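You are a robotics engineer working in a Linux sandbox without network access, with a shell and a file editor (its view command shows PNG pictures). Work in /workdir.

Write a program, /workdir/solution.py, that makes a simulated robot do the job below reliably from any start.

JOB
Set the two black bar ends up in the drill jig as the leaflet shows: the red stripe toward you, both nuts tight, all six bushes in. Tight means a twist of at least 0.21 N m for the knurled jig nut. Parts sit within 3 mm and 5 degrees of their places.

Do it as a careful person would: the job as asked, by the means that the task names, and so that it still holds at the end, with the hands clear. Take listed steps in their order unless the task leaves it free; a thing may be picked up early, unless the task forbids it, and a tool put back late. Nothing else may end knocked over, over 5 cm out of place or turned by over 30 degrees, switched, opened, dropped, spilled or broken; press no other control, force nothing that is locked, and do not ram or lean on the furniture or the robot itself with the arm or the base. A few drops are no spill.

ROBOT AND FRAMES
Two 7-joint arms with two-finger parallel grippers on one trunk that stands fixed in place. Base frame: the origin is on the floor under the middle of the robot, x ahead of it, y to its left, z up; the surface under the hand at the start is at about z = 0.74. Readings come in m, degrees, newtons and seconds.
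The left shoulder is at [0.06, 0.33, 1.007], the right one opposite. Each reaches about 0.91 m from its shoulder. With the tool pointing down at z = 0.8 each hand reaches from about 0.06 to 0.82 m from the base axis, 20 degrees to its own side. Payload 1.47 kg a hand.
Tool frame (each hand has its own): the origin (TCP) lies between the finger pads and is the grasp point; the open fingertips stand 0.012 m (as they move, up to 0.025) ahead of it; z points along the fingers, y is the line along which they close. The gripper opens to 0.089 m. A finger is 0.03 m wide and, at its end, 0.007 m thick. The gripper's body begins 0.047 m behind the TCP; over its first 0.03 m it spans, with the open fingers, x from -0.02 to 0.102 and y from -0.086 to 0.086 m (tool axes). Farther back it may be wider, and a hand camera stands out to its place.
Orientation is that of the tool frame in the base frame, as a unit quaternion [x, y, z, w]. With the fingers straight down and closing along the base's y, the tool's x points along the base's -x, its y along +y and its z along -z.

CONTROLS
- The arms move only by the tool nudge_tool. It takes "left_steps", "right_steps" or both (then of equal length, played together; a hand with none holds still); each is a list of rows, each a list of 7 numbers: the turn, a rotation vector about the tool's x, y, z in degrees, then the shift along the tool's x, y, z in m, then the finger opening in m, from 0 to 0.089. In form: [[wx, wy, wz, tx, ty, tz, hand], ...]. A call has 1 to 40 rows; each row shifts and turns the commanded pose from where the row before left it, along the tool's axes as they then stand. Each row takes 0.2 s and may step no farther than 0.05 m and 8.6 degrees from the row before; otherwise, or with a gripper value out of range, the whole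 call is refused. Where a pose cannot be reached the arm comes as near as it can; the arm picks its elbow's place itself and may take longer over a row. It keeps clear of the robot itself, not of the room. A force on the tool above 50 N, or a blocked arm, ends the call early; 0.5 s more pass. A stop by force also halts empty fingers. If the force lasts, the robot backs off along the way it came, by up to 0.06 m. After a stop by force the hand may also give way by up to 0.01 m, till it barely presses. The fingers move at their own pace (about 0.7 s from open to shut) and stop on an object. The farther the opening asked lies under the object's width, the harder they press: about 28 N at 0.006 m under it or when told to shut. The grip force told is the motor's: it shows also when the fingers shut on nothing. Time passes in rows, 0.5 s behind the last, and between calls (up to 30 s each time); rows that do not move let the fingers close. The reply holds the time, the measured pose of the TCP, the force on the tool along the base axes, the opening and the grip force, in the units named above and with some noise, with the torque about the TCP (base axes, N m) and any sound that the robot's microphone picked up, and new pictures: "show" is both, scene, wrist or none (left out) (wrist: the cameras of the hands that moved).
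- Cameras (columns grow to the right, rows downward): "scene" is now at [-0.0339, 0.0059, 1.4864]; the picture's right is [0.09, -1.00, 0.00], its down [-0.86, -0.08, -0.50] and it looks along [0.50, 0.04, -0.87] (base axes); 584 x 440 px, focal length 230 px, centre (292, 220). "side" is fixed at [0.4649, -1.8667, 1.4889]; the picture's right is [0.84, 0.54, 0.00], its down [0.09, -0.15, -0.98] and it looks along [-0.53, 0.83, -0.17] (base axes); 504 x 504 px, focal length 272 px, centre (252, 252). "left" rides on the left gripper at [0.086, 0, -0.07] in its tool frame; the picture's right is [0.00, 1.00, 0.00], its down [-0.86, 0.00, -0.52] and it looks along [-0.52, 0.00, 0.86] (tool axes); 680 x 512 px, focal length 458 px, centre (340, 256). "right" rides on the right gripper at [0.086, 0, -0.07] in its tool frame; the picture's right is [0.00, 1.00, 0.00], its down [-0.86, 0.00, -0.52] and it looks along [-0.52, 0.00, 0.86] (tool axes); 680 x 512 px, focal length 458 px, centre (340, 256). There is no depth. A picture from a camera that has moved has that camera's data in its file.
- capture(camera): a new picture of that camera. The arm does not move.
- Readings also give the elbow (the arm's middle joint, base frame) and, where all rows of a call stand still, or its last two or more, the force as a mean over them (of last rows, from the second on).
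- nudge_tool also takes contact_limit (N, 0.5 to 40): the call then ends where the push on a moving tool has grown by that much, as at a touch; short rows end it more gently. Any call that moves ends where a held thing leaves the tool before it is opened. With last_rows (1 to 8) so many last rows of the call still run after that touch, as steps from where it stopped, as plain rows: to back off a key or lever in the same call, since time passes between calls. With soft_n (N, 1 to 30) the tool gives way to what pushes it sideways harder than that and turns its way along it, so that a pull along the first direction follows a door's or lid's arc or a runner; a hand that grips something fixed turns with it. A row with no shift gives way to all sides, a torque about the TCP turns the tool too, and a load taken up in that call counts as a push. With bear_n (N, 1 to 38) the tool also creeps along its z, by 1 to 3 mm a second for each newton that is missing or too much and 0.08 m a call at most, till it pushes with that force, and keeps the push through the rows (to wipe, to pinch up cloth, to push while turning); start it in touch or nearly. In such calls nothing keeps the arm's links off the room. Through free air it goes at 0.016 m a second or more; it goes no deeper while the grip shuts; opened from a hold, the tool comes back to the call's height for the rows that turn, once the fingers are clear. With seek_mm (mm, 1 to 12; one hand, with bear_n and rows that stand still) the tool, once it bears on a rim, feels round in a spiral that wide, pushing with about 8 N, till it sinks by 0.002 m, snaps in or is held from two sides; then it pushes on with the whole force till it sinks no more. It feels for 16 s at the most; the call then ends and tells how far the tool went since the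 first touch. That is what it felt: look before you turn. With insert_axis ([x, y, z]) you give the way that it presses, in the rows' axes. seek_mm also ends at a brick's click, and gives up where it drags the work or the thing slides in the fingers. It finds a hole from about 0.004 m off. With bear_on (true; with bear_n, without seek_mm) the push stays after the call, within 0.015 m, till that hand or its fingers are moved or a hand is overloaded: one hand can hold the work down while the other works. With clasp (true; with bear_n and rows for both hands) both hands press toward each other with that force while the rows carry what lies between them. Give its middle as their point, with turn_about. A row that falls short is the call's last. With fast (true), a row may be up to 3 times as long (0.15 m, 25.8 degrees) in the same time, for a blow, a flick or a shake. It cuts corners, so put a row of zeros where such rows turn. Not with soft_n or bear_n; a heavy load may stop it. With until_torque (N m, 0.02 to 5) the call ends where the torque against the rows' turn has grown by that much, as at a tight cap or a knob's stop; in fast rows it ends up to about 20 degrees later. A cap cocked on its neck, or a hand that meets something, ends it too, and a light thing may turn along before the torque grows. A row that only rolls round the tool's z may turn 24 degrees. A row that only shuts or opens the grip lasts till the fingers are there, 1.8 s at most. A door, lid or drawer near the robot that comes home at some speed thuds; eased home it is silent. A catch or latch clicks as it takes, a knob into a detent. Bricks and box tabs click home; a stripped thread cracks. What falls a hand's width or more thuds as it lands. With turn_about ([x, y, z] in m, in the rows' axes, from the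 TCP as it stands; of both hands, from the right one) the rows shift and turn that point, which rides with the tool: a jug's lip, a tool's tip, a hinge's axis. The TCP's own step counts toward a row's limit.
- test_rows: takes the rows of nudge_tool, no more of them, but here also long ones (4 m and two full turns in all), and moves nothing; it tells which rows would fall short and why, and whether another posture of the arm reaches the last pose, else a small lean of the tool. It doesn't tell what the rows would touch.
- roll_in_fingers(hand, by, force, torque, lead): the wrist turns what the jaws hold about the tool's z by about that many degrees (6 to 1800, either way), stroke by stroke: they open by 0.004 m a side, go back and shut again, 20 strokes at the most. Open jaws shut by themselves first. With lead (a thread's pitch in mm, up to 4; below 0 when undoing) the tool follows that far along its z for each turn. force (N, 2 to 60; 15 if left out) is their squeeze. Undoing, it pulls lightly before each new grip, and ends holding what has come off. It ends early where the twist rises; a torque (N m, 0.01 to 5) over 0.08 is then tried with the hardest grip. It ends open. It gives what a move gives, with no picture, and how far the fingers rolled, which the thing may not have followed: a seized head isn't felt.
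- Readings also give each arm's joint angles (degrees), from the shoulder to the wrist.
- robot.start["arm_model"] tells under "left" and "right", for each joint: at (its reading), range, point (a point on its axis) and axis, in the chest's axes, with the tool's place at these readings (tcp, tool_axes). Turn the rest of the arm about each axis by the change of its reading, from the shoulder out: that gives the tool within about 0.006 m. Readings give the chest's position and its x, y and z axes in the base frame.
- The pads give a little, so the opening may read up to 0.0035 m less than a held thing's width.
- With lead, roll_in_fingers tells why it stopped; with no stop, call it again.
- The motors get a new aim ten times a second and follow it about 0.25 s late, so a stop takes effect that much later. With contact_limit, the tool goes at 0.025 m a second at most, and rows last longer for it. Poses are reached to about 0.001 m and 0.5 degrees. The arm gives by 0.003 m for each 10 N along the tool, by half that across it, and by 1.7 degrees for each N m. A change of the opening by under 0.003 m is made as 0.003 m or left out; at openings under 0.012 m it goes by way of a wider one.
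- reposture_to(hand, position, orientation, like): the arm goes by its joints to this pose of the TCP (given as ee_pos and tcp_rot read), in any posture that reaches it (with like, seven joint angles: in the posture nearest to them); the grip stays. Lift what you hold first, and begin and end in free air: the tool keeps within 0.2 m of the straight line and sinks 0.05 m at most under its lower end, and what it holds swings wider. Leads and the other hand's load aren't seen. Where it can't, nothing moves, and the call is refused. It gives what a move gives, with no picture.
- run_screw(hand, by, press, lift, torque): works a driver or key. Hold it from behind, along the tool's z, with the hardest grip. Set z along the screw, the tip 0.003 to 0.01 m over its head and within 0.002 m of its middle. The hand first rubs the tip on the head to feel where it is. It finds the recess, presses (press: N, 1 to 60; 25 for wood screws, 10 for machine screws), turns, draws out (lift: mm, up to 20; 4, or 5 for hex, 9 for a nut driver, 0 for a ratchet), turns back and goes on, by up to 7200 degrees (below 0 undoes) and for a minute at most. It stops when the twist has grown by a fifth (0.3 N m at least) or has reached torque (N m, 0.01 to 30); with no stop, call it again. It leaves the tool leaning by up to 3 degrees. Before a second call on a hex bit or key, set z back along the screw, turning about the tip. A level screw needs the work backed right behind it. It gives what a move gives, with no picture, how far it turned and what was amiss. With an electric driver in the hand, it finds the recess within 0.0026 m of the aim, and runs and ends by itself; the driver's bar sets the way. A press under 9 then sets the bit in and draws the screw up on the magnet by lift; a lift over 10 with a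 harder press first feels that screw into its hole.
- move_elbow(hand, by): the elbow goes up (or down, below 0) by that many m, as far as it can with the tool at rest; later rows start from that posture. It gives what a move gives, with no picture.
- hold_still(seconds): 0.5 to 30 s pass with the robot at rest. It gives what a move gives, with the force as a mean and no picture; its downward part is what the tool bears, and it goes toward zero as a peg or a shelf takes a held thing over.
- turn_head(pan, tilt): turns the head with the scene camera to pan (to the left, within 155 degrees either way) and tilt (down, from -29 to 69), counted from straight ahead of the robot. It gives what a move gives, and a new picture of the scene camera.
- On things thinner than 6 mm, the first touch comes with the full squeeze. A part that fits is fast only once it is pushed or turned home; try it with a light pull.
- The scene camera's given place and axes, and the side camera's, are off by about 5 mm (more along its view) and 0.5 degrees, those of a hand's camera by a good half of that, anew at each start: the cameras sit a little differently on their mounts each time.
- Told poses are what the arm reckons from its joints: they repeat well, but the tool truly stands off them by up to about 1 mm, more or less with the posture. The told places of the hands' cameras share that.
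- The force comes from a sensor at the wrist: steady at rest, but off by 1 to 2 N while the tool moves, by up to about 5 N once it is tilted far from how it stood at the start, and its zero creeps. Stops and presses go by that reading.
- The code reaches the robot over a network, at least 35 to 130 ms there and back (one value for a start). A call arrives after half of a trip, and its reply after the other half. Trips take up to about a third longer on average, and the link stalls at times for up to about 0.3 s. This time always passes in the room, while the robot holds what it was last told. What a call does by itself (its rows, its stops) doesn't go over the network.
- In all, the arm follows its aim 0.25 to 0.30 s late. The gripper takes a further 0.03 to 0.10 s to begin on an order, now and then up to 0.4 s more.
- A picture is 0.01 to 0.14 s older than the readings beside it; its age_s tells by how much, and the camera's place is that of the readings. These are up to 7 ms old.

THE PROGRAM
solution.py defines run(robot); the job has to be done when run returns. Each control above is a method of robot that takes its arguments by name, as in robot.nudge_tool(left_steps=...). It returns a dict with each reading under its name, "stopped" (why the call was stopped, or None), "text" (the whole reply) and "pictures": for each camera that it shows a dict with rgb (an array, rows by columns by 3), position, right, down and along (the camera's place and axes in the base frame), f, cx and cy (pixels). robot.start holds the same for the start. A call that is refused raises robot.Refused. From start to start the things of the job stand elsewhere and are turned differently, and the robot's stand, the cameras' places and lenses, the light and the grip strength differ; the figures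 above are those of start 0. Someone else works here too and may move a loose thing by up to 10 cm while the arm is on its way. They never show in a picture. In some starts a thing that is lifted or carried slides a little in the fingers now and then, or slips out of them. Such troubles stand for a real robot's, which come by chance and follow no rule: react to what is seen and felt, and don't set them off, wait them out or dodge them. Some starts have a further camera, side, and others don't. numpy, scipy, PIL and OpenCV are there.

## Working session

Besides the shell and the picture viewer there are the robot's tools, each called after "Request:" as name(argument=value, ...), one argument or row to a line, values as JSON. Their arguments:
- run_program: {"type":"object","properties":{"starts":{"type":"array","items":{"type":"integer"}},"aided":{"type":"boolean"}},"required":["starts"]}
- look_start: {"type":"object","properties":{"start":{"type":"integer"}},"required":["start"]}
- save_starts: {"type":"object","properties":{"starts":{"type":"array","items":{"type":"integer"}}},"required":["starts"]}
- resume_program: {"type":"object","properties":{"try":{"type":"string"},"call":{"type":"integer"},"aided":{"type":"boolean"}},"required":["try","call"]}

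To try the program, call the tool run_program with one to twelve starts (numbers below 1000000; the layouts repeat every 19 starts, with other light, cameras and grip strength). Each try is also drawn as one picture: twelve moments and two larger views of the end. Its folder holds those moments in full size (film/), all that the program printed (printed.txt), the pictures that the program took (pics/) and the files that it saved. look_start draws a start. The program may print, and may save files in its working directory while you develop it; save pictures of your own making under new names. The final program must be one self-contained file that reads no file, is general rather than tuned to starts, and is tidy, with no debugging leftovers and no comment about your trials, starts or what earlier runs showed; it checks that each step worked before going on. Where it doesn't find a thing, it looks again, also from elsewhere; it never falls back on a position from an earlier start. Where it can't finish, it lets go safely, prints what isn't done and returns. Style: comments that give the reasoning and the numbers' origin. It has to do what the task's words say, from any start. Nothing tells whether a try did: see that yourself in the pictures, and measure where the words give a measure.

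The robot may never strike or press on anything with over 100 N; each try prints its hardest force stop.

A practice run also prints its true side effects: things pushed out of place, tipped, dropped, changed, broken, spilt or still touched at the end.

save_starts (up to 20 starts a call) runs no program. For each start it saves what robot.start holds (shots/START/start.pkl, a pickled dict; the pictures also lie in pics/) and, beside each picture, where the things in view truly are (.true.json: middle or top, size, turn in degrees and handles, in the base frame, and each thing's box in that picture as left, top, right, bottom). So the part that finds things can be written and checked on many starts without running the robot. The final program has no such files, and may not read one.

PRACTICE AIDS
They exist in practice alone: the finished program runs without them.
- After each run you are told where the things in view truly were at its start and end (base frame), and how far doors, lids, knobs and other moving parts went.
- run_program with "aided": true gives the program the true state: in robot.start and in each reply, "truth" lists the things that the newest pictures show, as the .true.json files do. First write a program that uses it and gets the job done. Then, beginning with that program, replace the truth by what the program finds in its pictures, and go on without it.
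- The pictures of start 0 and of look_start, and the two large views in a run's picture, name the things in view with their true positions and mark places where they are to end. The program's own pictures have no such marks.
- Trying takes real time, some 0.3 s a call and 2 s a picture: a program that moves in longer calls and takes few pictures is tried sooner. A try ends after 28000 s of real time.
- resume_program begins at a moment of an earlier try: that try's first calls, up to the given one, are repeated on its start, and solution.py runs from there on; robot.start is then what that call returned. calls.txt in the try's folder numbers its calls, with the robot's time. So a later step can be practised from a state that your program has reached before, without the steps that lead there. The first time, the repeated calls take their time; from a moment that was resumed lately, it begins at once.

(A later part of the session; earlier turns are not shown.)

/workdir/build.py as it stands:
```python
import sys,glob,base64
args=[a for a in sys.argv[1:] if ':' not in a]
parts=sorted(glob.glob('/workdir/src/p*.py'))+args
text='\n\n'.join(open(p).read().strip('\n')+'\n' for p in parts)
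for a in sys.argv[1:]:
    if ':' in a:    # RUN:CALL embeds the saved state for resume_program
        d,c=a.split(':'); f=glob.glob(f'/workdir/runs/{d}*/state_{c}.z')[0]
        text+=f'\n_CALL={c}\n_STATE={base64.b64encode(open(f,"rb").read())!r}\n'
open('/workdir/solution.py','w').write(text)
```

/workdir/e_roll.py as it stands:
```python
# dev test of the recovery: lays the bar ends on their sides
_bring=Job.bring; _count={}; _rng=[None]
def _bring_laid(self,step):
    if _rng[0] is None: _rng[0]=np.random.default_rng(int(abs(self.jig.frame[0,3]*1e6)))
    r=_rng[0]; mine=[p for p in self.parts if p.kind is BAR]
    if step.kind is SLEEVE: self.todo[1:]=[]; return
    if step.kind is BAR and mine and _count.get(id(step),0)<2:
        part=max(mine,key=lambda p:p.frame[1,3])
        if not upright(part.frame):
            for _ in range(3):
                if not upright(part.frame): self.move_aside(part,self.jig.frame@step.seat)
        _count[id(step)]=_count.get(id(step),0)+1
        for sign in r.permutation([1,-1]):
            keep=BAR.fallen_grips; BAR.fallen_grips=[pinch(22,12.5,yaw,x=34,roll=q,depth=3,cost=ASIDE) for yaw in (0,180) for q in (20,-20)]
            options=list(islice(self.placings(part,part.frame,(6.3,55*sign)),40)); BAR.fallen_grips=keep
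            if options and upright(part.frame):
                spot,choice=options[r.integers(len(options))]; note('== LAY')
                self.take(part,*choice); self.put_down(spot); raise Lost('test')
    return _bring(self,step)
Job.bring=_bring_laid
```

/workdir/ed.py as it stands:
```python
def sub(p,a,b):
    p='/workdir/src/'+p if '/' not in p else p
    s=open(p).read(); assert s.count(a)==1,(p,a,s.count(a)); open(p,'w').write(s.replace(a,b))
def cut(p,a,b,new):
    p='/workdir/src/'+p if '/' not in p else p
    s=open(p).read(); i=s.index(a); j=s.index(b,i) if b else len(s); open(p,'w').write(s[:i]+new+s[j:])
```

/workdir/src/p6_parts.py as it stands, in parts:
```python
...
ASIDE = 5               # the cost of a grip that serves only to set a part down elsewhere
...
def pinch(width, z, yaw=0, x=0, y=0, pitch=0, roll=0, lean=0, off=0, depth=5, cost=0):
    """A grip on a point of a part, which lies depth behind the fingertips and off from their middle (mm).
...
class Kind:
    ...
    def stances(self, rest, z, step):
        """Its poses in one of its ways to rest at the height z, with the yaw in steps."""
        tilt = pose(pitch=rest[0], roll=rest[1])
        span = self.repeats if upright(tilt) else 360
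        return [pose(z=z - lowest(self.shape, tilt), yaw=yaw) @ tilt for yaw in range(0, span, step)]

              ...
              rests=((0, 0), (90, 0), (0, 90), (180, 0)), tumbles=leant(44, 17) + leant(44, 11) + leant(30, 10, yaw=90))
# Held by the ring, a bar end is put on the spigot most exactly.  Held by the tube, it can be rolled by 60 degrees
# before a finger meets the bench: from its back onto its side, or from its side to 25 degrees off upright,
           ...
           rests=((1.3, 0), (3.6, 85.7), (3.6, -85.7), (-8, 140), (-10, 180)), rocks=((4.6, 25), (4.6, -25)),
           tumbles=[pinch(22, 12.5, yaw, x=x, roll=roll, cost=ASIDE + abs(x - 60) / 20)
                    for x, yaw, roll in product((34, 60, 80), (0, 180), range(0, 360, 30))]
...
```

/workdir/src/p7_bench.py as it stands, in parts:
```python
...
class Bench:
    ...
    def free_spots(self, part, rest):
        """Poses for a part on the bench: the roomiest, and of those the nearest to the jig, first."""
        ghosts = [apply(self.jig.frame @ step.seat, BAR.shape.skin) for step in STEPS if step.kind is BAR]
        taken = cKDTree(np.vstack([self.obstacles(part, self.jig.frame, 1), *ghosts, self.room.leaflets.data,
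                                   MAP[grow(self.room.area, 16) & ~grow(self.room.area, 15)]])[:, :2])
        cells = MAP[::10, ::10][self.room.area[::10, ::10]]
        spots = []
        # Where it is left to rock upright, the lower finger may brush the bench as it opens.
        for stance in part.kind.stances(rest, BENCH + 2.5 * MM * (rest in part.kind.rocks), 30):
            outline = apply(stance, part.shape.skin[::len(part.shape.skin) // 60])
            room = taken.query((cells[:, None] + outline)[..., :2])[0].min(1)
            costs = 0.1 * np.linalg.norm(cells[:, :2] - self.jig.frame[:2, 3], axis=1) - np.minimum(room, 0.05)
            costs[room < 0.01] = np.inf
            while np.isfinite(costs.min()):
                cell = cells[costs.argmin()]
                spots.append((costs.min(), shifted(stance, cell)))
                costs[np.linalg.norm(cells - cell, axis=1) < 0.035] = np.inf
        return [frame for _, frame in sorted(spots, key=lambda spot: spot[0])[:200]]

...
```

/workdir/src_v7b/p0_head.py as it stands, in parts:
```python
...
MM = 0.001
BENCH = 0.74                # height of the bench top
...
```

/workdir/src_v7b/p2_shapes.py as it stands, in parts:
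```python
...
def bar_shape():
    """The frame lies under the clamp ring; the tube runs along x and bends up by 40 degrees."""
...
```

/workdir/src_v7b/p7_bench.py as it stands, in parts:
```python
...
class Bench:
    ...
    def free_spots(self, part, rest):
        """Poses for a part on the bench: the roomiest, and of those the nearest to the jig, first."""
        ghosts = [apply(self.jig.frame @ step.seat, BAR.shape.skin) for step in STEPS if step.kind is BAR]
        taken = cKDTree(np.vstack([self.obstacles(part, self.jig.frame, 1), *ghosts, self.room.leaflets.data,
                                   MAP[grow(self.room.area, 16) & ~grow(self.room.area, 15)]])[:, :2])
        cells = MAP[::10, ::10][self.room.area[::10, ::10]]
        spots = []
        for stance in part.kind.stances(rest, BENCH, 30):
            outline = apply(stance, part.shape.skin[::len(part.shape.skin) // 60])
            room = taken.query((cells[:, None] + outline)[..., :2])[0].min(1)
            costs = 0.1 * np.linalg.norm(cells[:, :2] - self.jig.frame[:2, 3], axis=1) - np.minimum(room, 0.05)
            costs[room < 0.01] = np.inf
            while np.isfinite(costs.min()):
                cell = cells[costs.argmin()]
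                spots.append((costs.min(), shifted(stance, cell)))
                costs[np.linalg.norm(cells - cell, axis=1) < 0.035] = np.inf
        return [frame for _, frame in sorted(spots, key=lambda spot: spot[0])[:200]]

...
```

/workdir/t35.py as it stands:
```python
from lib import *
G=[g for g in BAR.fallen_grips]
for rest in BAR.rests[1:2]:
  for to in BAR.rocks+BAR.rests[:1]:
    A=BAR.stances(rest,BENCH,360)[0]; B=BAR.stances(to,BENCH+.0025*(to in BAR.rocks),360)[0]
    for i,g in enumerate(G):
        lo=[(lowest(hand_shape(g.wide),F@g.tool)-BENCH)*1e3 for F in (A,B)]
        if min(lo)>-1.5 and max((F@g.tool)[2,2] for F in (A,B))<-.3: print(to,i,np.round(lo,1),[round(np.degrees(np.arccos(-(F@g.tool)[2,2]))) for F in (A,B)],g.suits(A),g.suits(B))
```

Request:
run_program(
  starts=[70,76,87,78],
)

```text
start 70: the program ran to its end; ended at 1472 s after 569 calls; force stops 0; side effects: none; picture: runs/033_start70/film.png
truly, at the start (base frame, m): jig bridge plate middle [0.396, -0.009, 0.746], turned -82.0 degrees; jig spigot middle [0.31, 0.219, 0.77], turned -95.0 degrees; jig saddle middle [0.454, 0.206, 0.754], turned 171.0 degrees; black bar end middle [0.465, 0.327, 0.763], turned -121.0 degrees; jig sleeve middle [0.552, 0.262, 0.757], turned -85.0 degrees; thick washer middle [0.315, 0.274, 0.772], turned -95.0 degrees; middle drill bush middle [0.303, 0.129, 0.762], turned -95.0 degrees; small drill bush middle [0.306, 0.169, 0.762], turned -95.0 degrees; jig spigot middle [0.287, -0.08, 0.77], turned -95.0 degrees; jig saddle middle [0.613, -0.082, 0.754], turned 131.0 degrees; black bar end middle [0.459, -0.203, 0.763], turned 14.0 degrees; jig sleeve middle [0.629, -0.197, 0.757], turned 108.0 degrees; thick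 washer middle [0.282, -0.135, 0.772], turned -95.0 degrees; knurled jig nut middle [0.623, 0.074, 0.748], turned -29.0 degrees; knurled jig nut middle [0.503, -0.106, 0.748], turned 42.0 degrees; jig parts block middle [0.298, 0.07, 0.757], turned -95.0 degrees
truly, at the end (base frame, m): jig bridge plate middle [0.396, -0.009, 0.746], turned -82.0 degrees; jig spigot middle [0.47, 0.095, 0.768], turned -120.0 degrees; jig saddle middle [0.522, 0.095, 0.766], turned 90.0 degrees; black bar end middle [0.526, 0.095, 0.794], turned 0.0 degrees; jig sleeve middle [0.552, 0.262, 0.757], turned -85.0 degrees; thick washer middle [0.314, 0.274, 0.772], turned -94.0 degrees; large drill bush middle [0.3, 0.09, 0.762], turned -94.0 degrees; middle drill bush middle [0.303, 0.13, 0.762], turned -94.0 degrees; small drill bush middle [0.306, 0.169, 0.762], turned -94.0 degrees; jig spigot middle [0.47, 0.025, 0.768], turned -60.0 degrees; jig saddle middle [0.522, 0.025, 0.766], turned 90.0 degrees; black bar end middle [0.526, 0.025, 0.794], turned 0.0 degrees; jig sleeve middle [0.629, -0.197, 0.757], turned 108.0 degrees; thick washer middle [0.282, -0.135, 0.772], turned -94.0 degrees; large drill bush middle [0.297, 0.05, 0.762], turned -94.0 degrees; middle drill bush middle [0.294, 0.01, 0.762], turned -94.0 degrees
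Trying to put in the left bar end: test.
Trying to put in the left bar end: test.
Trying to put in the right bar end: test.
Trying to put in the right bar end: test.
Trying to put in the right bar end: the fingers shut to 26.0 mm on the bar end.
Trying to put in the right bar end: the bar end isn't where it was.

start 76: the program ran to its end; ended at 1402 s after 577 calls; force stops 0; side effects: none; picture: runs/033_start76/film.png
truly, at the start (base frame, m): jig bridge plate middle [0.351, 0.14, 0.746], turned -101.0 degrees; jig spigot middle [0.245, 0.175, 0.77], turned -87.0 degrees; jig saddle middle [0.569, 0.058, 0.754], turned 132.0 degrees; black bar end middle [0.473, 0.349, 0.763], turned 163.0 degrees; jig sleeve middle [0.52, 0.27, 0.757], turned -100.0 degrees; jig spigot middle [0.26, -0.125, 0.77], turned -87.0 degrees; jig saddle middle [0.509, -0.048, 0.754], turned -167.0 degrees; black bar end middle [0.425, -0.118, 0.763], turned -3.0 degrees; thick washer middle [0.263, -0.18, 0.772], turned -87.0 degrees; knurled jig nut middle [0.334, 0.417, 0.748], turned -76.0 degrees; knurled jig nut middle [0.337, -0.191, 0.748], turned 20.0 degrees; jig parts block middle [0.253, 0.025, 0.757], turned -87.0 degrees; jig leaflet middle [0.733, 0.137, 0.873], turned -95.0 degrees; stripped bar end middle [0.486, -0.234, 0.761], turned -180.0 degrees; wooden spindle middle [0.34, -0.24, 0.776], turned -90.0 degrees; stripped bar end middle [0.486, -0.3, 0.761], turned -180.0 degrees
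truly, at the end (base frame, m): jig bridge plate middle [0.56, 0.44, 0.746], turned -180.0 degrees; jig spigot middle [0.42, 0.145, 0.768], turned -120.0 degrees; jig saddle middle [0.472, 0.145, 0.766], turned 90.0 degrees; black bar end middle [0.476, 0.145, 0.794], turned 0.0 degrees; jig sleeve middle [0.52, 0.27, 0.757], turned -100.0 degrees; thick washer middle [0.242, 0.23, 0.772], turned -87.0 degrees; large drill bush middle [0.251, 0.045, 0.762], turned -87.0 degrees; middle drill bush middle [0.249, 0.085, 0.762], turned -87.0 degrees; small drill bush middle [0.247, 0.125, 0.762], turned -87.0 degrees; jig spigot middle [0.42, 0.075, 0.768], turned -45.0 degrees; jig saddle middle [0.472, 0.075, 0.766], turned -90.0 degrees; black bar end middle [0.476, 0.075, 0.794], turned 0.0 degrees; jig sleeve middle [0.295, 0.277, 0.757], turned 162.0 degrees; thick washer middle [0.263, -0.18, 0.772], turned -87.0 degrees; large drill bush middle [0.254, 0.005, 0.762], turned -87.0 degrees; middle drill bush middle [0.256, -0.035, 0.762], turned -87.0 degrees
Trying to put in the left bar end: test.
Trying to put in the left bar end: test.
Trying to put in the right bar end: test.
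Trying to put in the right bar end: the left arm finds no clear way to [ 0.36 -0.05  0.91].
Trying to put in the right bar end: test.
Trying to put in the right bar end: the bar end isn't where it was.

start 87: the program ran to its end; ended at 1420 s after 558 calls; force stops 0; side effects: none; picture: runs/033_start87/film.png
truly, at the start (base frame, m): jig bridge plate middle [0.421, 0.103, 0.746], turned -93.0 degrees; jig spigot middle [0.336, 0.252, 0.77], turned -90.0 degrees; jig saddle middle [0.537, 0.214, 0.754], turned 46.0 degrees; black bar end middle [0.486, 0.318, 0.763], turned 164.0 degrees; jig sleeve middle [0.648, 0.199, 0.757], turned -133.0 degrees; thick washer middle [0.336, 0.307, 0.772], turned -90.0 degrees; large drill bush middle [0.337, 0.122, 0.762], turned -90.0 degrees; middle drill bush middle [0.337, 0.162, 0.762], turned -90.0 degrees; small drill bush middle [0.336, 0.202, 0.762], turned -90.0 degrees; jig saddle middle [0.68, 0.089, 0.754], turned -119.0 degrees; black bar end middle [0.521, -0.222, 0.763], turned -177.0 degrees; jig sleeve middle [0.665, -0.018, 0.757], turned -149.0 degrees; large drill bush middle [0.337, 0.082, 0.762], turned -90.0 degrees; middle drill bush middle [0.337, 0.042, 0.762], turned -90.0 degrees; small drill bush middle [0.337, 0.002, 0.762], turned -90.0 degrees; knurled jig nut middle [0.526, -0.094, 0.748], turned 112.0 degrees
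truly, at the end (base frame, m): jig bridge plate middle [0.421, 0.103, 0.746], turned -93.0 degrees; jig spigot middle [0.52, 0.095, 0.768], turned -120.0 degrees; jig saddle middle [0.572, 0.095, 0.766], turned 90.0 degrees; black bar end middle [0.576, 0.095, 0.794], turned 0.0 degrees; jig sleeve middle [0.648, 0.199, 0.757], turned -133.0 degrees; large drill bush middle [0.337, 0.122, 0.762], turned -90.0 degrees; jig spigot middle [0.52, 0.025, 0.768], turned -59.0 degrees; jig saddle middle [0.572, 0.026, 0.766], turned -90.0 degrees; black bar end middle [0.576, 0.026, 0.794], turned 0.0 degrees; jig sleeve middle [0.665, -0.018, 0.757], turned -149.0 degrees; large drill bush middle [0.337, 0.082, 0.762], turned -90.0 degrees; knurled jig nut middle [0.526, -0.094, 0.748], turned 112.0 degrees; knurled jig nut middle [0.409, -0.157, 0.748], turned -96.0 degrees; masking plug middle [0.365, -0.461, 0.758], turned -90.0 degrees; masking plug middle [0.365, -0.507, 0.758], turned -90.0 degrees; masking cap middle [0.365, -0.38, 0.748], turned -90.0 degrees
Trying to put in the left saddle: the saddle has left the fingers.
Trying to put in the left bar end: test.
Trying to put in the left bar end: test.
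Trying to put in the right bar end: the bar end has left the fingers.
Trying to put in the right bar end: the bar end was set down where it may topple.
Trying to put in the right bar end: the bar end was set down where it may topple.
Trying to put in the right bar end: test.

start 78: the program ran to its end; ended at 1550 s after 566 calls; force stops 0; side effects: none; picture: runs/033_start78/film.png
truly, at the start (base frame, m): jig bridge plate middle [0.431, 0.17, 0.746], turned -103.0 degrees; jig spigot middle [0.337, 0.363, 0.77], turned -89.0 degrees; jig saddle middle [0.441, 0.343, 0.754], turned 170.0 degrees; black bar end middle [0.607, 0.403, 0.763], turned 65.0 degrees; jig sleeve middle [0.684, 0.138, 0.757], turned -60.0 degrees; thick washer middle [0.336, 0.418, 0.772], turned -89.0 degrees; large drill bush middle [0.338, 0.233, 0.762], turned -89.0 degrees; middle drill bush middle [0.338, 0.273, 0.762], turned -89.0 degrees; small drill bush middle [0.337, 0.313, 0.762], turned -89.0 degrees; jig saddle middle [0.607, 0.012, 0.754], turned -18.0 degrees; black bar end middle [0.541, -0.068, 0.763], turned 0.0 degrees; jig sleeve middle [0.382, -0.085, 0.757], turned -49.0 degrees; large drill bush middle [0.339, 0.193, 0.762], turned -89.0 degrees; knurled jig nut middle [0.415, 0.413, 0.748], turned 170.0 degrees; knurled jig nut middle [0.442, 0.027, 0.748], turned -51.0 degrees; jig parts block middle [0.338, 0.213, 0.757], turned -89.0 degrees
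truly, at the end (base frame, m): jig bridge plate middle [0.431, 0.17, 0.746], turned -103.0 degrees; jig spigot middle [0.52, 0.195, 0.768], turned -135.0 degrees; jig saddle middle [0.572, 0.195, 0.766], turned 90.0 degrees; black bar end middle [0.576, 0.125, 0.794], turned 0.0 degrees; jig sleeve middle [0.684, 0.138, 0.757], turned -60.0 degrees; large drill bush middle [0.338, 0.233, 0.762], turned -89.0 degrees; middle drill bush middle [0.337, 0.273, 0.762], turned -89.0 degrees; small drill bush middle [0.337, 0.313, 0.762], turned -89.0 degrees; jig spigot middle [0.52, 0.125, 0.768], turned -59.0 degrees; jig saddle middle [0.572, 0.125, 0.766], turned -90.0 degrees; black bar end middle [0.576, 0.195, 0.794], turned 0.0 degrees; jig sleeve middle [0.382, -0.085, 0.757], turned -49.0 degrees; thick washer middle [0.34, 0.008, 0.772], turned -89.0 degrees; large drill bush middle [0.338, 0.193, 0.762], turned -89.0 degrees; middle drill bush middle [0.339, 0.153, 0.762], turned -89.0 degrees; small drill bush middle [0.339, 0.113, 0.762], turned -89.0 degrees
Trying to put in the left bar end: test.
Trying to put in the left bar end: the bar end isn't where it was.
Trying to put in the right bar end: none is to be seen.
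Trying to put in the right bar end: none is to be seen.
Trying to put in the right bar end: none is to be seen.
Trying to put in the right bar end: the bar end has left the fingers.
Trying to put in the right bar end: none is to be seen.
Trying to put in the right bar end: test.
Trying to put in the right bar end: test.
```

```bash
cd /workdir && for s in 70 76 78; do echo "#### $s"; grep -n -E "^(==|!!)|puzzled|stock" runs/033_start$s/log.txt | sed -n '/carry_out put in the left bar/,$p' | grep -v -E "free_hand|survey" | sed -E "s/stock.*(\('bar end'.*)/stock \1/; s/stock \[.*/stock none/" | cut -c1-130 | tail -n $([ $s = 78 ] && echo 75 || echo 24); done; grep -h TIGHT runs/033*/log.txt | awk '{print $3,$4}' | sort -k2 -n | uniq -c | head -5
```

```text
#### 70
883:== put_down
912:!!  Trying to put in the right bar end: test.
971:   puzzled bar end 0.68 [ 488. -182.  754.] [-0.07  0.99  0.08]
972:   stock ('bar end', [541, -200, 756], [-0.06, 1.0, 0.07])]
973:== move_aside bar end[ 540.7 -200.2  756.4]
974:== reach_for bar end[ 540.7 -200.2  756.4]
998:== put_down
1027:== reach_for bar end[460.  240.  740.5]
1049:!!  Trying to put in the right bar end: the fingers shut to 26.0 mm on the bar end.
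1107:   puzzled bar end 0.71 [498. 280. 754.] [-0.06  1.    0.07]
1108:   stock ('bar end', [455, 245, 756], [-0.06, 1.0, 0.07])]
1109:== move_aside bar end[454.9 245.1 756.2]
1110:== reach_for bar end[454.9 245.1 756.2]
1130:== put_down
1159:== reach_for bar end[460.  240.  740.5]
1170:!!  Trying to put in the right bar end: the bar end isn't where it was.
1219:   puzzled bar end 0.71 [495. 282. 758.] [-0.1   0.56  0.82]
1220:   stock ('bar end', [460, 240, 749], [-0.1, 0.56, 0.82])]
1221:== move_aside bar end[460.2 239.6 749.4]
1222:== reach_for bar end[460.2 239.6 749.4]
1238:== put_down
1267:== reach_for bar end[460.  240.  740.5]
1291:== insert
1331:== carry_out put in the left sleeve
#### 76
920:   puzzled bar end 0.52 [335.  27. 754.] [-0.07 -1.    0.07]
921:   stock ('bar end', [318, 80, 756], [-0.06, -1.0, 0.07])]
922:== move_aside bar end[318.3  79.8 756. ]
923:== reach_for bar end[318.3  79.8 756. ]
947:== put_down
979:== LAY
980:== reach_for bar end[480.  -60.  740.5]
1010:== put_down
1041:!!  Trying to put in the right bar end: test.
1102:   puzzled bar end 0.58 [ 577. -122.  754.] [-0.06  1.    0.06]
1103:   stock ('bar end', [540, -80, 756], [-0.06, 1.0, 0.07])]
1104:== move_aside bar end[540.2 -80.3 756.1]
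1105:== reach_for bar end[540.2 -80.3 756.1]
1130:== put_down
1159:== reach_for bar end[460.  -60.  740.5]
1170:!!  Trying to put in the right bar end: the bar end isn't where it was.
1223:   puzzled bar end 0.52 [503. -95. 758.] [-0.1   0.57  0.82]
1224:   stock ('bar end', [460, -61, 750], [-0.1, 0.57, 0.82])]
1225:== move_aside bar end[459.5 -61.4 749.7]
1226:== reach_for bar end[459.5 -61.4 749.7]
1250:== put_down
1279:== reach_for bar end[460.  -60.  740.5]
1303:== insert
1346:== carry_out put in the left sleeve
#### 78
216:== carry_out put in the left bar end
218:== LAY
219:== reach_for bar end[582.2 349.7 739.8]
235:== put_down
245:!!  Trying to put in the left bar end: test.
298:   puzzled bar end 0.71 [561. 377. 754.] [-0.06  1.    0.07]
313:   puzzled bar end 0.61 [537. -69. 756.] [-0.03  0.01  1.  ]
314:   stock ('bar end', [484, -68, 741])]
315:== move_aside bar end[520.  339.6 756.3]
316:== reach_for bar end[520.  339.6 756.3]
340:== put_down
369:== LAY
370:== reach_for bar end[600.  320.  740.5]
381:!!  Trying to put in the left bar end: the bar end isn't where it was.
441:   puzzled bar end 0.62 [537. -69. 756.] [-0.03  0.01  1.  ]
456:   puzzled bar end 0.28 [559. 356. 769.] [-0.07  0.83 -0.55]
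457:   stock ('bar end', [483, -68, 741])]
458:== reach_for bar end[483.4 -68.4 741.3]
482:== insert
525:== carry_out put in the right bar end
527:!!  Trying to put in the right bar end: none is to be seen.
578:   puzzled bar end 0.26 [559. 356. 769.] [-0.11  0.91 -0.4 ]
591:   puzzled bar end 0.24 [570. 196. 790.] [-0.05  0.01  1.  ]
592:   stock none
593:!!  Trying to put in the right bar end: none is to be seen.
650:   puzzled bar end 0.28 [559. 356. 768.] [-0.06  0.84 -0.54]
663:   puzzled bar end 0.14 [572. 197. 801.] [-0.06 -0.98  0.18]
664:   stock none
665:!!  Trying to put in the right bar end: none is to be seen.
721:   puzzled bar end 0.62 [558. 355. 758.] [-0.11  0.55  0.83]
722:   stock ('bar end', [601, 320, 750], [-0.11, 0.55, 0.83])]
723:== move_aside bar end[600.6 319.7 749.8]
724:== reach_for bar end[600.6 319.7 749.8]
743:!!  Trying to put in the right bar end: the bar end has left the fingers.
795:   puzzled bar end 0.28 [559. 354. 769.] [-0.06  0.83 -0.55]
808:   puzzled bar end 0.13 [577. 201. 792.] [-0.19 -0.95  0.26]
809:   stock none
810:!!  Trying to put in the right bar end: none is to be seen.
860:   puzzled bar end 0.63 [557. 353. 758.] [-0.1   0.54  0.84]
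861:   stock ('bar end', [600, 318, 749], [-0.1, 0.54, 0.84])]
862:== move_aside bar end[599.8 317.7 749.5]
863:== reach_for bar end[599.8 317.7 749.5]
887:== put_down
916:== LAY
917:== reach_for bar end[600.  320.  740.5]
941:== put_down
970:!!  Trying to put in the right bar end: test.
1028:   puzzled bar end 0.59 [625. -21. 754.] [-0.06  0.99  0.08]
1029:   stock ('bar end', [678, -39, 756], [-0.06, 1.0, 0.07])]
1030:== move_aside bar end[678.3 -38.8 755.9]
1031:== reach_for bar end[678.3 -38.8 755.9]
1055:== put_down
1084:== LAY
1085:== reach_for bar end[600.  320.  740.5]
1110:== put_down
1139:!!  Trying to put in the right bar end: test.
1194:   puzzled bar end 0.64 [595. 375. 754.] [-0.07  0.99  0.08]
1195:   stock ('bar end', [558, 416, 756], [-0.06, 1.0, 0.07])]
1196:== move_aside bar end[558.  416.4 756.4]
1197:== reach_for bar end[558.  416.4 756.4]
1222:== put_down
1234:== reach_for bar end[600.  320.  740.5]
1250:== insert
1271:== carry_out put in the left sleeve
      1 4 6
      1 4 7
      2 5 12
      1 5 15
      2 11 20
```

```bash
cd /workdir && f(){ sed -n "$2p" runs/033_start$1/log.txt | grep -v "^  f.*refit" | awk '/^  f/{l=$0;next} {if(l)print l; l=""; print}' | cut -c1-150 | tail -n 8; echo; }; echo BAD; f 70 998,1026; f 70 1130,1158; f 76 1130,1158; f 78 340,368; echo GOOD; f 76 947,978; f 78 1055,1083; f 78 1222,1233
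```

```text
BAD
   c440 l repos  t1131 [472.3 274.  910.1] F [ 0.1 -0.1 -1. ] w22.0 q [-12. -19.  17. 155.  63.  25.  13.] like [-15. -19.  20. 154.  65.  26.  12.]  
   c441 l nudge24 {'contact_limit': 6} t1136 [471.9 274.6 794.3] F [ 0.1  0.3 -0.8] w22.0 q3 15  
   c442 l nudge1 {'show': 'wrist'} t1137 [471.6 274.5 794.3] F [ 0.   0.4 -0.9] w22.0 q3 15  
   c443 l nudge4  t1139 [471.5 275.8 779.3] F [ 0.2  0.4 -0.6] w22.0 q3 14  
   c444 l nudge14 {'contact_limit': 2.5} t1142 [471.9 275.2 772.8] F [-0.1  1.   0.6] w22.0 q3 14 STOP stopped in row 11 (left hand): TOUCH 
   c445 l nudge2  t1143 [472.1 275.  773.2] F [ 0.7 -0.4  1.1] w28.8 q3 14  
   c446 l nudge7  t1145 [455.8 284.  797.5] F [ 0.5  0.2 -0.3] w28.8 q3 14  
   c447 l nudge5  t1147 [456.1 284.1 909.7] F [ 0.   0.  -0.2] w28.8 q3 15  

   c496 l repos  t1287 [472.7 274.3 910. ] F [ 0.5  0.5 -0.8] w22.0 q [-13. -19.  19. 154.  64.  26.  13.] like [-15. -19.  20. 154.  65.  26.  12.]  
   c497 l nudge24 {'contact_limit': 6} t1293 [471.5 274.8 794.9] F [ 0.   0.3 -1.6] w22.0 q3 17  
   c498 l nudge1 {'show': 'wrist'} t1294 [471.5 274.7 794.5] F [ 0.4  0.3 -1.1] w22.0 q3 17  
   c499 l nudge4  t1296 [471.7 273.4 778.6] F [ 0.4  0.6 -1.1] w22.0 q3 16  
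   c500 l nudge14 {'contact_limit': 2.5} t1298 [472.4 273.4 771.2] F [0.4 0.3 0.7] w22.0 q3 16 STOP stopped in row 10 (left hand): TOUCH 
   c501 l nudge2  t1300 [471.9 273.7 771.3] F [ 1.1 -0.3  1.1] w28.8 q3 16  
   c502 l nudge7  t1302 [455.9 281.9 796.5] F [ 0.5  0.7 -0.5] w28.8 q3 16  
   c503 l nudge5  t1304 [455.9 281.5 910.8] F [ 0.8  0.7 -0.6] w28.8 q3 17  

   c484 r repos  t1225 [493.8 -72.4 909.7] F [-0.9  0.5  0.3] w21.8 q [ 36.  40.  -0.  70. -10. 104.  65.] like [ 36.  40.   0.  71. -10. 104.  65.]  
   c485 r nudge24 {'contact_limit': 6} t1231 [494.2 -71.7 794. ] F [-0.8  0.3  0. ] w21.8 q3 -0  
   c486 r nudge1 {'show': 'wrist'} t1232 [494.3 -71.6 794.3] F [-1.   0.3  0.1] w21.8 q3 -0  
   c487 r nudge5  t1234 [493.  -71.8 777.7] F [-0.9  0.   0.3] w21.8 q3 -1  
   c488 r nudge14 {'contact_limit': 2.5} t1237 [492.6 -71.7 772.3] F [-0.8  0.   1. ] w21.8 q3 -1 STOP stopped in row 10 (right hand): TOUCH 
   c489 r nudge2  t1238 [492.4 -71.7 772.5] F [-1.1  0.1  1.3] w28.9 q3 -1  
   c490 r nudge7  t1240 [500.4 -56.1 797.8] F [-0.5  0.3  0.6] w29.3 q3 -1  
   c491 r nudge5  t1241 [500.5 -56.2 909.8] F [-0.7  0.2  0.5] w29.3 q3 -1  

   c174 l repos  t393 [565.8 331.9 909.9] F [ 0.9 -0.8 -0.9] w22.1 q [ 14.   3.  -5. 130. -51.  41.  18.] like [  9.   3.   0. 130. -51.  41.  18.]  
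   c175 l nudge23 {'contact_limit': 6} t398 [565.9 331.5 794.2] F [ 0.6 -0.9 -0.5] w22.1 q3 -2  
   c176 l nudge1 {'show': 'wrist'} t399 [565.8 331.5 794.3] F [ 0.5 -0.8 -0.5] w22.1 q3 -2  
   c177 l nudge5  t401 [565.2 332.4 777.3] F [ 0.6 -0.9 -0.5] w22.1 q3 -4  
   c178 l nudge14 {'contact_limit': 2.5} t404 [565.3 332.6 771.2] F [ 0.7 -1.3  0.5] w22.1 q3 -4 STOP stopped in row 11 (left hand): TOUCH 
   c179 l nudge2  t405 [565.4 332.8 771.5] F [ 1.4 -0.3  1.5] w28.8 q3 -4  
   c180 l nudge7  t407 [556.8 316.3 796.3] F [ 0.6 -0.9  0. ] w29.3 q3 -2  
   c181 l nudge5  t409 [556.7 316.3 909.6] F [ 0.6 -0.8  0. ] w29.3 q3 1  

GOOD
   c405 l repos  t1015 [352.2 -55.1 910. ] F [ 0.   1.  -0.6] w21.8 q [ 76.  -0. -28. 159. -13. -30. -66.] like [ 87.   0. -40. 159. -14. -31. -65.]  
   c406 l nudge22 {'contact_limit': 6} t1020 [350.8 -54.7 801. ] F [ 0.4  0.9 -0.4] w21.8 q3 -23  
   c407 l nudge1 {'show': 'wrist'} t1021 [350.8 -54.7 801. ] F [ 0.1  0.8 -0.6] w21.8 q3 -23  
   c408 l nudge4  t1023 [351.8 -54.9 785.2] F [-0.3  0.5 -0.7] w21.8 q3 -23  
   c409 l nudge14 {'contact_limit': 2.5} t1026 [351.6 -55.3 776.5] F [-0.1  0.5  0.4] w21.8 q3 -22 STOP stopped in row 12 (left hand): TOUCH 
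   c410 l nudge2  t1028 [351.6 -55.4 776.5] F [-0.2  0.5  0.3] w29.3 q3 -22  
   c411 l nudge8  t1030 [327.9 -41.3 800.9] F [-0.3  0.4  0. ] w29.3 q3 -23  
   c412 l nudge5  t1031 [327.1 -41.6 909.3] F [0.2 0.7 0.2] w29.3 q3 -25  

   c467 l repos  t1303 [487.3 379.6 909.9] F [-0.5 -1.4 -1.1] w22.1 q [  -6.  -16.   -1.  154. -114.   16.   19.] like [  -7.  -16.    0.  154. -115. 
   c468 l nudge22 {'contact_limit': 6} t1308 [486.1 379.5 800.7] F [-0.1 -1.2 -0.7] w22.1 q3 -1  
   c469 l nudge1 {'show': 'wrist'} t1309 [486.  379.8 800.8] F [-0.2 -1.2 -0.7] w22.1 q3 -1  
   c470 l nudge4  t1311 [485.9 378.3 785.7] F [-0.1 -1.3 -0.8] w22.1 q3 -0  
   c471 l nudge14 {'contact_limit': 2.5} t1314 [486.1 379.2 776.4] F [-0.1 -1.3 -0.1] w22.1 q3 -0 STOP stopped in row 13 (left hand): TOUCH 
   c472 l nudge2  t1316 [485.9 379.4 776.3] F [-0.1 -1.2 -0.1] w29.3 q3 -0  
   c473 l nudge8  t1318 [457.8 379.8 801.5] F [-0.1 -1.2 -0.2] w29.3 q3 -1  
   c474 l nudge5  t1320 [458.5 379.4 909.6] F [ 0.  -1.2 -0.3] w29.3 q3 -0  

   c535 l repos  t1491 [565.8 332.6 909.7] F [ 0.1 -1.3 -1.4] w22.1 q [ 13.   3.  -4. 130. -51.  42.  18.] like [  9.   3.   0. 130. -51.  42.  18.]  
   c536 l nudge24 {'contact_limit': 6} t1496 [564.3 332.2 793.9] F [ 0.2 -1.1 -1.3] w22.1 q3 -3  
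   c537 l nudge1 {'show': 'wrist'} t1497 [564.1 332.3 793.8] F [ 0.2 -1.  -1.2] w22.1 q3 -3  
   c538 l nudge5  t1499 [563.8 332.  778.3] F [ 0.2 -1.  -1.5] w22.1 q3 -5  
   c539 l nudge14 {'contact_limit': 2.5} t1502 [563.5 332.1 771. ] F [ 0.2 -1.2 -0.7] w22.1 q3 -5 STOP stopped in row 9 (left hand): TOUCH 
   c540 l nudge2  t1503 [563.2 331.4 771.5] F [-0.2 -1.   1.5] w29.3 q3 -5  
   c541 l nudge7  t1505 [555.1 315.1 795.8] F [ 0.  -1.1 -0.7] w29.3 q3 -3  
   c542 l nudge5  t1506 [555.  315.3 910.3] F [ 0.1 -1.2 -0.7] w29.3 q3 -0  
```

```bash
cd /workdir && python3 - <<'E'
from ed import *
sub('src/p7_bench.py','''        # Where it is left to rock upright, the lower finger may brush the bench as it opens.
        for stance in part.kind.stances(rest, BENCH + 2.5 * MM * (rest in part.kind.rocks), 30):
''','''        for stance in part.kind.stances(rest, BENCH, 30):
''')
cut('src/p6_parts.py','# Held by the ring, a bar end','           tumbles=[pinch(22, 12.5','''# Held by the ring, a bar end is put on the spigot most exactly.  Held by the tube, it can be rolled by 55 degrees
# before a finger meets the bench: from its back onto its side.  Held by the bent end, it can be rolled on to
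# 20 degrees off upright, which is past its last rest at 34; all the way takes more room for the arm.
BAR = Kind("bar end", bar_shape(), "black", 360,
           [grip for yaw in (0, 180) for grip in (pinch(32.6, 11, yaw), pinch(22, 10, yaw, x=60, cost=ASIDE))], 22,
           rests=((1.3, 0), (3.6, 85.7), (3.6, -85.7), (-8, 140), (-10, 180), (6, 34), (6, -34)),
           rocks=((4.2, 20), (4.2, -20)),
''')
E
export OPENBLAS_NUM_THREADS=1; sed -i 's/BENCH+.0025\*(to in BAR.rocks)/BENCH/' t35.py; python3 t35.py | grep "True True"; (timeout 500 python3 t29.py 0:65 > o2.txt 2>&1 &) ; timeout 500 python3 t29.py 65:130 > o4.txt 2>&1; sleep 20; wc -l o2.txt o4.txt; cat o2.txt o4.txt | grep -v " ok " | cut -c1-200;  cat o2.txt o4.txt | grep "\[" | cut -c1-200; cat o2.txt o4.txt | grep -o "L[0-9]*>([-0-9,]*)" | cut -d'>' -f1 | sort | uniq -c; cat o2.txt o4.txt | grep -c side
```

```text
(4.2, 20) 80 [1.3 1.5] [30, 55] True True
(4.2, 20) 100 [1.3 1.5] [30, 55] True True
(4.2, 20) 102 [0.7 4.8] [45, 51] True True
(4.2, 20) 104 [0.5 8.1] [60, 50] True True
(1.3, 0) 104 [0.5 4.1] [60, 57] True True
  53 o2.txt
  43 o4.txt
  96 total
     79 L30
     15 L45
      2 L60
37
```

```bash
cd /workdir && pkill -f t29.py; sed -i 's/rocks=((4.2, 20), (4.2, -20))/rocks=((4.6, 23), (4.6, -23))/; s/^# 20 degrees off upright/# 23 degrees off upright/' src/p6_parts.py; export OPENBLAS_NUM_THREADS=1; python3 t35.py | grep "True True"; (timeout 540 python3 t29.py 0:65 > o2.txt 2>&1 &) ; timeout 540 python3 t29.py 65:130 > o4.txt 2>&1; sleep 20; wc -l o2.txt o4.txt; cat o2.txt o4.txt | grep -v " ok " | cut -c1-200;  cat o2.txt o4.txt | grep "\[" | cut -c1-200; cat o2.txt o4.txt | grep -o "L[0-9]*>([-0-9,]*)" | cut -d'>' -f1 | sort | uniq -c; cat o2.txt o4.txt | grep -c side
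```

```text
(4.6, 23) 80 [1.3 1.8] [30, 53] True True
(4.6, 23) 100 [1.3 1.8] [30, 53] True True
(4.6, 23) 102 [0.7 5.3] [45, 49] True True
(4.6, 23) 104 [0.5 7.2] [60, 49] True True
(1.3, 0) 104 [0.5 4.1] [60, 57] True True
  54 o2.txt
  43 o4.txt
  97 total
     83 L30
     14 L45
38
```

```bash
cd /workdir && pkill -f t29.py; sed -i 's/rocks=((4.6, 23), (4.6, -23))/rocks=((4.2, 20), (4.2, -20))/; s/^# 23 degrees off upright/# 20 degrees off upright/' src/p6_parts.py; cat o2.txt o4.txt | awk '{print $NF+0, $0}' | sort -n | tail -4 | cut -c1-170; python3 build.py d_log.py e_roll.py
```

```text
21 37 L18 (3.6, -85.7) (433,448) yaw 23 gap 35 ok  bar:lL6>(600,-59 side) bar:rL30>(620,-59) bar:r2  21s
31 93 L17 (3.6, -85.7) (508,357) yaw -121 gap 21 ok  bar:lL6>(600,300 side) bar:lL30>(400,320) bar:l2  31s
42 13 L13 (3.6, -85.7) (479,301) yaw 27 gap 24 ok  bar:lL31>(500,240 side) bar:lL30>(640,-19) bar:l2  42s
43 82 L6 (3.6, -85.7) (524,312) yaw 109 gap 16 ok  bar:lL6>(440,280 side) bar:lL30>(520,360) bar:l2  43s
```

Request:
run_program(
  starts=[70,76,81,78],
)

```text
start 70: the program ran to its end; ended at 2230 s after 781 calls; force stops 0; side effects: none; picture: runs/034_start70/film.png
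truly, at the start (base frame, m): jig bridge plate middle [0.396, -0.009, 0.746], turned -82.0 degrees; jig spigot middle [0.31, 0.219, 0.77], turned -95.0 degrees; jig saddle middle [0.454, 0.206, 0.754], turned 171.0 degrees; black bar end middle [0.465, 0.327, 0.763], turned -121.0 degrees; jig sleeve middle [0.552, 0.262, 0.757], turned -85.0 degrees; thick washer middle [0.315, 0.274, 0.772], turned -95.0 degrees; middle drill bush middle [0.303, 0.129, 0.762], turned -95.0 degrees; small drill bush middle [0.306, 0.169, 0.762], turned -95.0 degrees; jig spigot middle [0.287, -0.08, 0.77], turned -95.0 degrees; jig saddle middle [0.613, -0.082, 0.754], turned 131.0 degrees; black bar end middle [0.459, -0.203, 0.763], turned 14.0 degrees; jig sleeve middle [0.629, -0.197, 0.757], turned 108.0 degrees; thick washer middle [0.282, -0.135, 0.772], turned -95.0 degrees; knurled jig nut middle [0.623, 0.074, 0.748], turned -29.0 degrees; knurled jig nut middle [0.503, -0.106, 0.748], turned 42.0 degrees; jig parts block middle [0.298, 0.07, 0.757], turned -95.0 degrees
truly, at the end (base frame, m): jig bridge plate middle [0.396, -0.009, 0.746], turned -82.0 degrees; jig spigot middle [0.47, 0.095, 0.768], turned -120.0 degrees; jig saddle middle [0.522, 0.095, 0.766], turned 90.0 degrees; black bar end middle [0.526, 0.095, 0.794], turned 0.0 degrees; jig sleeve middle [0.552, 0.262, 0.757], turned -85.0 degrees; thick washer middle [0.314, 0.274, 0.772], turned -94.0 degrees; large drill bush middle [0.3, 0.09, 0.762], turned -94.0 degrees; middle drill bush middle [0.303, 0.129, 0.762], turned -94.0 degrees; small drill bush middle [0.306, 0.169, 0.762], turned -94.0 degrees; jig spigot middle [0.47, 0.025, 0.768], turned -60.0 degrees; jig saddle middle [0.522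, 0.025, 0.766], turned 90.0 degrees; black bar end middle [0.526, 0.026, 0.794], turned 0.0 degrees; jig sleeve middle [0.629, -0.197, 0.757], turned 108.0 degrees; thick washer middle [0.282, -0.135, 0.772], turned -94.0 degrees; large drill bush middle [0.297, 0.05, 0.762], turned -94.0 degrees; middle drill bush middle [0.294, 0.01, 0.762], turned -94.0 degrees
Trying to put in the left bar end: test.
Trying to put in the left bar end: the left arm finds no clear way to [0.54 0.33 0.91].
Trying to put in the left bar end: the left arm finds no clear way to [0.51 0.36 0.91].
Trying to put in the left bar end: the left arm finds no clear way to [0.51 0.36 0.91].
Trying to put in the left bar end: the left arm finds no clear way to [0.55 0.34 0.91].
Trying to put in the left bar end: test.
Trying to put in the right bar end: test.
Trying to put in the right bar end: test.
Trying to put in the right bar end: the left arm finds no clear way to [0.54 0.33 0.91].

start 76: the program ran to its end; ended at 1238 s after 460 calls; force stops 0; side effects: none; picture: runs/034_start76/film.png
truly, at the start (base frame, m): jig bridge plate middle [0.351, 0.14, 0.746], turned -101.0 degrees; jig spigot middle [0.245, 0.175, 0.77], turned -87.0 degrees; jig saddle middle [0.569, 0.058, 0.754], turned 132.0 degrees; black bar end middle [0.473, 0.349, 0.763], turned 163.0 degrees; jig sleeve middle [0.52, 0.27, 0.757], turned -100.0 degrees; jig spigot middle [0.26, -0.125, 0.77], turned -87.0 degrees; jig saddle middle [0.509, -0.048, 0.754], turned -167.0 degrees; black bar end middle [0.425, -0.118, 0.763], turned -3.0 degrees; thick washer middle [0.263, -0.18, 0.772], turned -87.0 degrees; knurled jig nut middle [0.334, 0.417, 0.748], turned -76.0 degrees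; knurled jig nut middle [0.337, -0.191, 0.748], turned 20.0 degrees; jig parts block middle [0.253, 0.025, 0.757], turned -87.0 degrees; jig leaflet middle [0.733, 0.137, 0.873], turned -95.0 degrees; stripped bar end middle [0.486, -0.234, 0.761], turned -180.0 degrees; wooden spindle middle [0.34, -0.24, 0.776], turned -90.0 degrees; stripped bar end middle [0.486, -0.3, 0.761], turned -180.0 degrees
truly, at the end (base frame, m): jig bridge plate middle [0.56, 0.44, 0.746], turned 180.0 degrees; jig saddle middle [0.472, 0.145, 0.766], turned 90.0 degrees; black bar end middle [0.476, 0.145, 0.794], turned 1.0 degrees; jig sleeve middle [0.52, 0.27, 0.757], turned -100.0 degrees; thick washer middle [0.242, 0.23, 0.772], turned -87.0 degrees; large drill bush middle [0.251, 0.046, 0.762], turned -87.0 degrees; middle drill bush middle [0.249, 0.086, 0.762], turned -87.0 degrees; small drill bush middle [0.247, 0.125, 0.762], turned -87.0 degrees; jig spigot middle [0.42, 0.075, 0.768], turned -45.0 degrees; jig saddle middle [0.472, 0.075, 0.766], turned -90.0 degrees; black bar end middle [0.476, 0.075, 0.794], turned 0.0 degrees; jig sleeve middle [0.295, 0.277, 0.757], turned 162.0 degrees; thick washer middle [0.263, -0.179, 0.772], turned -87.0 degrees; large drill bush middle [0.254, 0.006, 0.762], turned -87.0 degrees; middle drill bush middle [0.256, -0.034, 0.762], turned -87.0 degrees; small drill bush middle [0.258, -0.074, 0.762], turned -87.0 degrees
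Trying to put in the left bar end: the bridge plate has left the fingers.
Trying to put in the left bar end: test.
Trying to put in the left bar end: test.
Trying to put in the right bar end: the bar end isn't where it was.
Trying to put in the right bar end: the bar end has left the fingers.

start 81: the program ran to its end; ended at 1179 s after 460 calls; force stops 0; side effects: none; picture: runs/034_start81/film.png
truly, at the start (base frame, m): jig bridge plate middle [0.341, 0.123, 0.746], turned -92.0 degrees; jig saddle middle [0.327, -0.016, 0.754], turned -9.0 degrees; black bar end middle [0.376, 0.368, 0.763], turned -65.0 degrees; jig sleeve middle [0.471, 0.209, 0.757], turned 116.0 degrees; jig saddle middle [0.595, 0.02, 0.754], turned -57.0 degrees; black bar end middle [0.492, -0.163, 0.763], turned -142.0 degrees; knurled jig nut middle [0.504, 0.295, 0.748], turned 97.0 degrees; knurled jig nut middle [0.341, -0.076, 0.748], turned 113.0 degrees; wooden spindle middle [0.34, -0.29, 0.776], turned -90.0 degrees; stripped bar end middle [0.486, -0.284, 0.761], turned -180.0 degrees; wooden spindle middle [0.34, -0.355, 0.776], turned -90.0 degrees; stripped bar end middle [0.486, -0.35, 0.761], turned -180.0 degrees; masking cap middle [0.265, -0.38, 0.748], turned -90.0 degrees; jig parts block middle [0.255, 0.04, 0.757], turned -93.0 degrees; jig leaflet middle [0.746, 0.09, 0.873], turned -87.0 degrees
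truly, at the end (base frame, m): jig bridge plate middle [0.341, 0.123, 0.746], turned -92.0 degrees; jig saddle middle [0.472, 0.025, 0.766], turned 90.0 degrees; black bar end middle [0.476, 0.096, 0.794], turned 0.0 degrees; jig sleeve middle [0.471, 0.209, 0.757], turned 116.0 degrees; thick washer middle [0.264, 0.244, 0.772], turned -93.0 degrees; large drill bush middle [0.255, 0.06, 0.762], turned -93.0 degrees; middle drill bush middle [0.257, 0.1, 0.762], turned -93.0 degrees; small drill bush middle [0.259, 0.14, 0.762], turned -93.0 degrees; jig spigot middle [0.42, 0.025, 0.768], turned -89.0 degrees; jig saddle middle [0.472, 0.095, 0.766], turned -90.0 degrees; black bar end middle [0.476, 0.026, 0.794], turned 0.0 degrees; jig sleeve middle [0.291, -0.229, 0.757], turned 84.0 degrees; thick washer middle [0.245, -0.165, 0.772], turned -93.0 degrees; large drill bush middle [0.254, 0.02, 0.762], turned -93.0 degrees; middle drill bush middle [0.252, -0.02, 0.762], turned -93.0 degrees; small drill bush middle [0.25, -0.06, 0.762], turned -93.0 degrees
Trying to put in the left bar end: the left arm was stopped on its way: stopped (left hand): the arm was blocked (forearm on something outside); the commanded pose is now the measured one.
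Trying to put in the left bar end: test.
Trying to put in the left bar end: the bar end isn't where it was.
Trying to put in the right bar end: test.
Trying to put in the right bar end: test.

start 78: the program ran to its end; ended at 2049 s after 747 calls; force stops 0; side effects: none; picture: runs/034_start78/film.png
truly, at the start (base frame, m): jig bridge plate middle [0.431, 0.17, 0.746], turned -103.0 degrees; jig spigot middle [0.337, 0.363, 0.77], turned -89.0 degrees; jig saddle middle [0.441, 0.343, 0.754], turned 170.0 degrees; black bar end middle [0.607, 0.403, 0.763], turned 65.0 degrees; jig sleeve middle [0.684, 0.138, 0.757], turned -60.0 degrees; thick washer middle [0.336, 0.418, 0.772], turned -89.0 degrees; large drill bush middle [0.338, 0.233, 0.762], turned -89.0 degrees; middle drill bush middle [0.338, 0.273, 0.762], turned -89.0 degrees; small drill bush middle [0.337, 0.313, 0.762], turned -89.0 degrees; jig saddle middle [0.607, 0.012, 0.754], turned -18.0 degrees; black bar end middle [0.541, -0.068, 0.763], turned 0.0 degrees; jig sleeve middle [0.382, -0.085, 0.757], turned -49.0 degrees; large drill bush middle [0.339, 0.193, 0.762], turned -89.0 degrees; knurled jig nut middle [0.415, 0.413, 0.748], turned 170.0 degrees; knurled jig nut middle [0.442, 0.027, 0.748], turned -51.0 degrees; jig parts block middle [0.338, 0.213, 0.757], turned -89.0 degrees
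truly, at the end (base frame, m): jig bridge plate middle [0.431, 0.17, 0.746], turned -103.0 degrees; jig spigot middle [0.52, 0.195, 0.768], turned -134.0 degrees; jig saddle middle [0.572, 0.195, 0.766], turned 90.0 degrees; black bar end middle [0.576, 0.195, 0.794], turned 0.0 degrees; jig sleeve middle [0.723, 0.179, 0.757], turned -176.0 degrees; jig spigot middle [0.52, 0.125, 0.768], turned -59.0 degrees; jig saddle middle [0.572, 0.125, 0.766], turned -90.0 degrees; black bar end middle [0.576, 0.125, 0.794], turned 0.0 degrees; jig sleeve middle [0.375, -0.085, 0.757], turned -47.0 degrees; knurled jig nut middle [0.442, 0.027, 0.748], turned -51.0 degrees; masking plug middle [0.365, -0.407, 0.758], turned -90.0 degrees; masking plug middle [0.365, -0.361, 0.758], turned -90.0 degrees; plug block middle [0.365, -0.43, 0.748], turned -90.0 degrees; masking cap middle [0.365, -0.28, 0.748], turned -90.0 degrees; masking collar middle [0.44, -0.397, 0.744], turned -90.0 degrees; wooden spindle middle [0.44, -0.255, 0.776], turned -90.0 degrees
Trying to put in the left bar end: test.
Trying to put in the left bar end: the left arm finds no clear way to [0.51 0.38 0.91].
Trying to put in the left bar end: test.
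Trying to put in the left bar end: the bar end has left the fingers.
Trying to put in the left bar end: the bar end has left the fingers.
Trying to put in the right bar end: test.
Trying to put in the right bar end: test.
Trying to put in the right bar end: the bar end has left the fingers.
```

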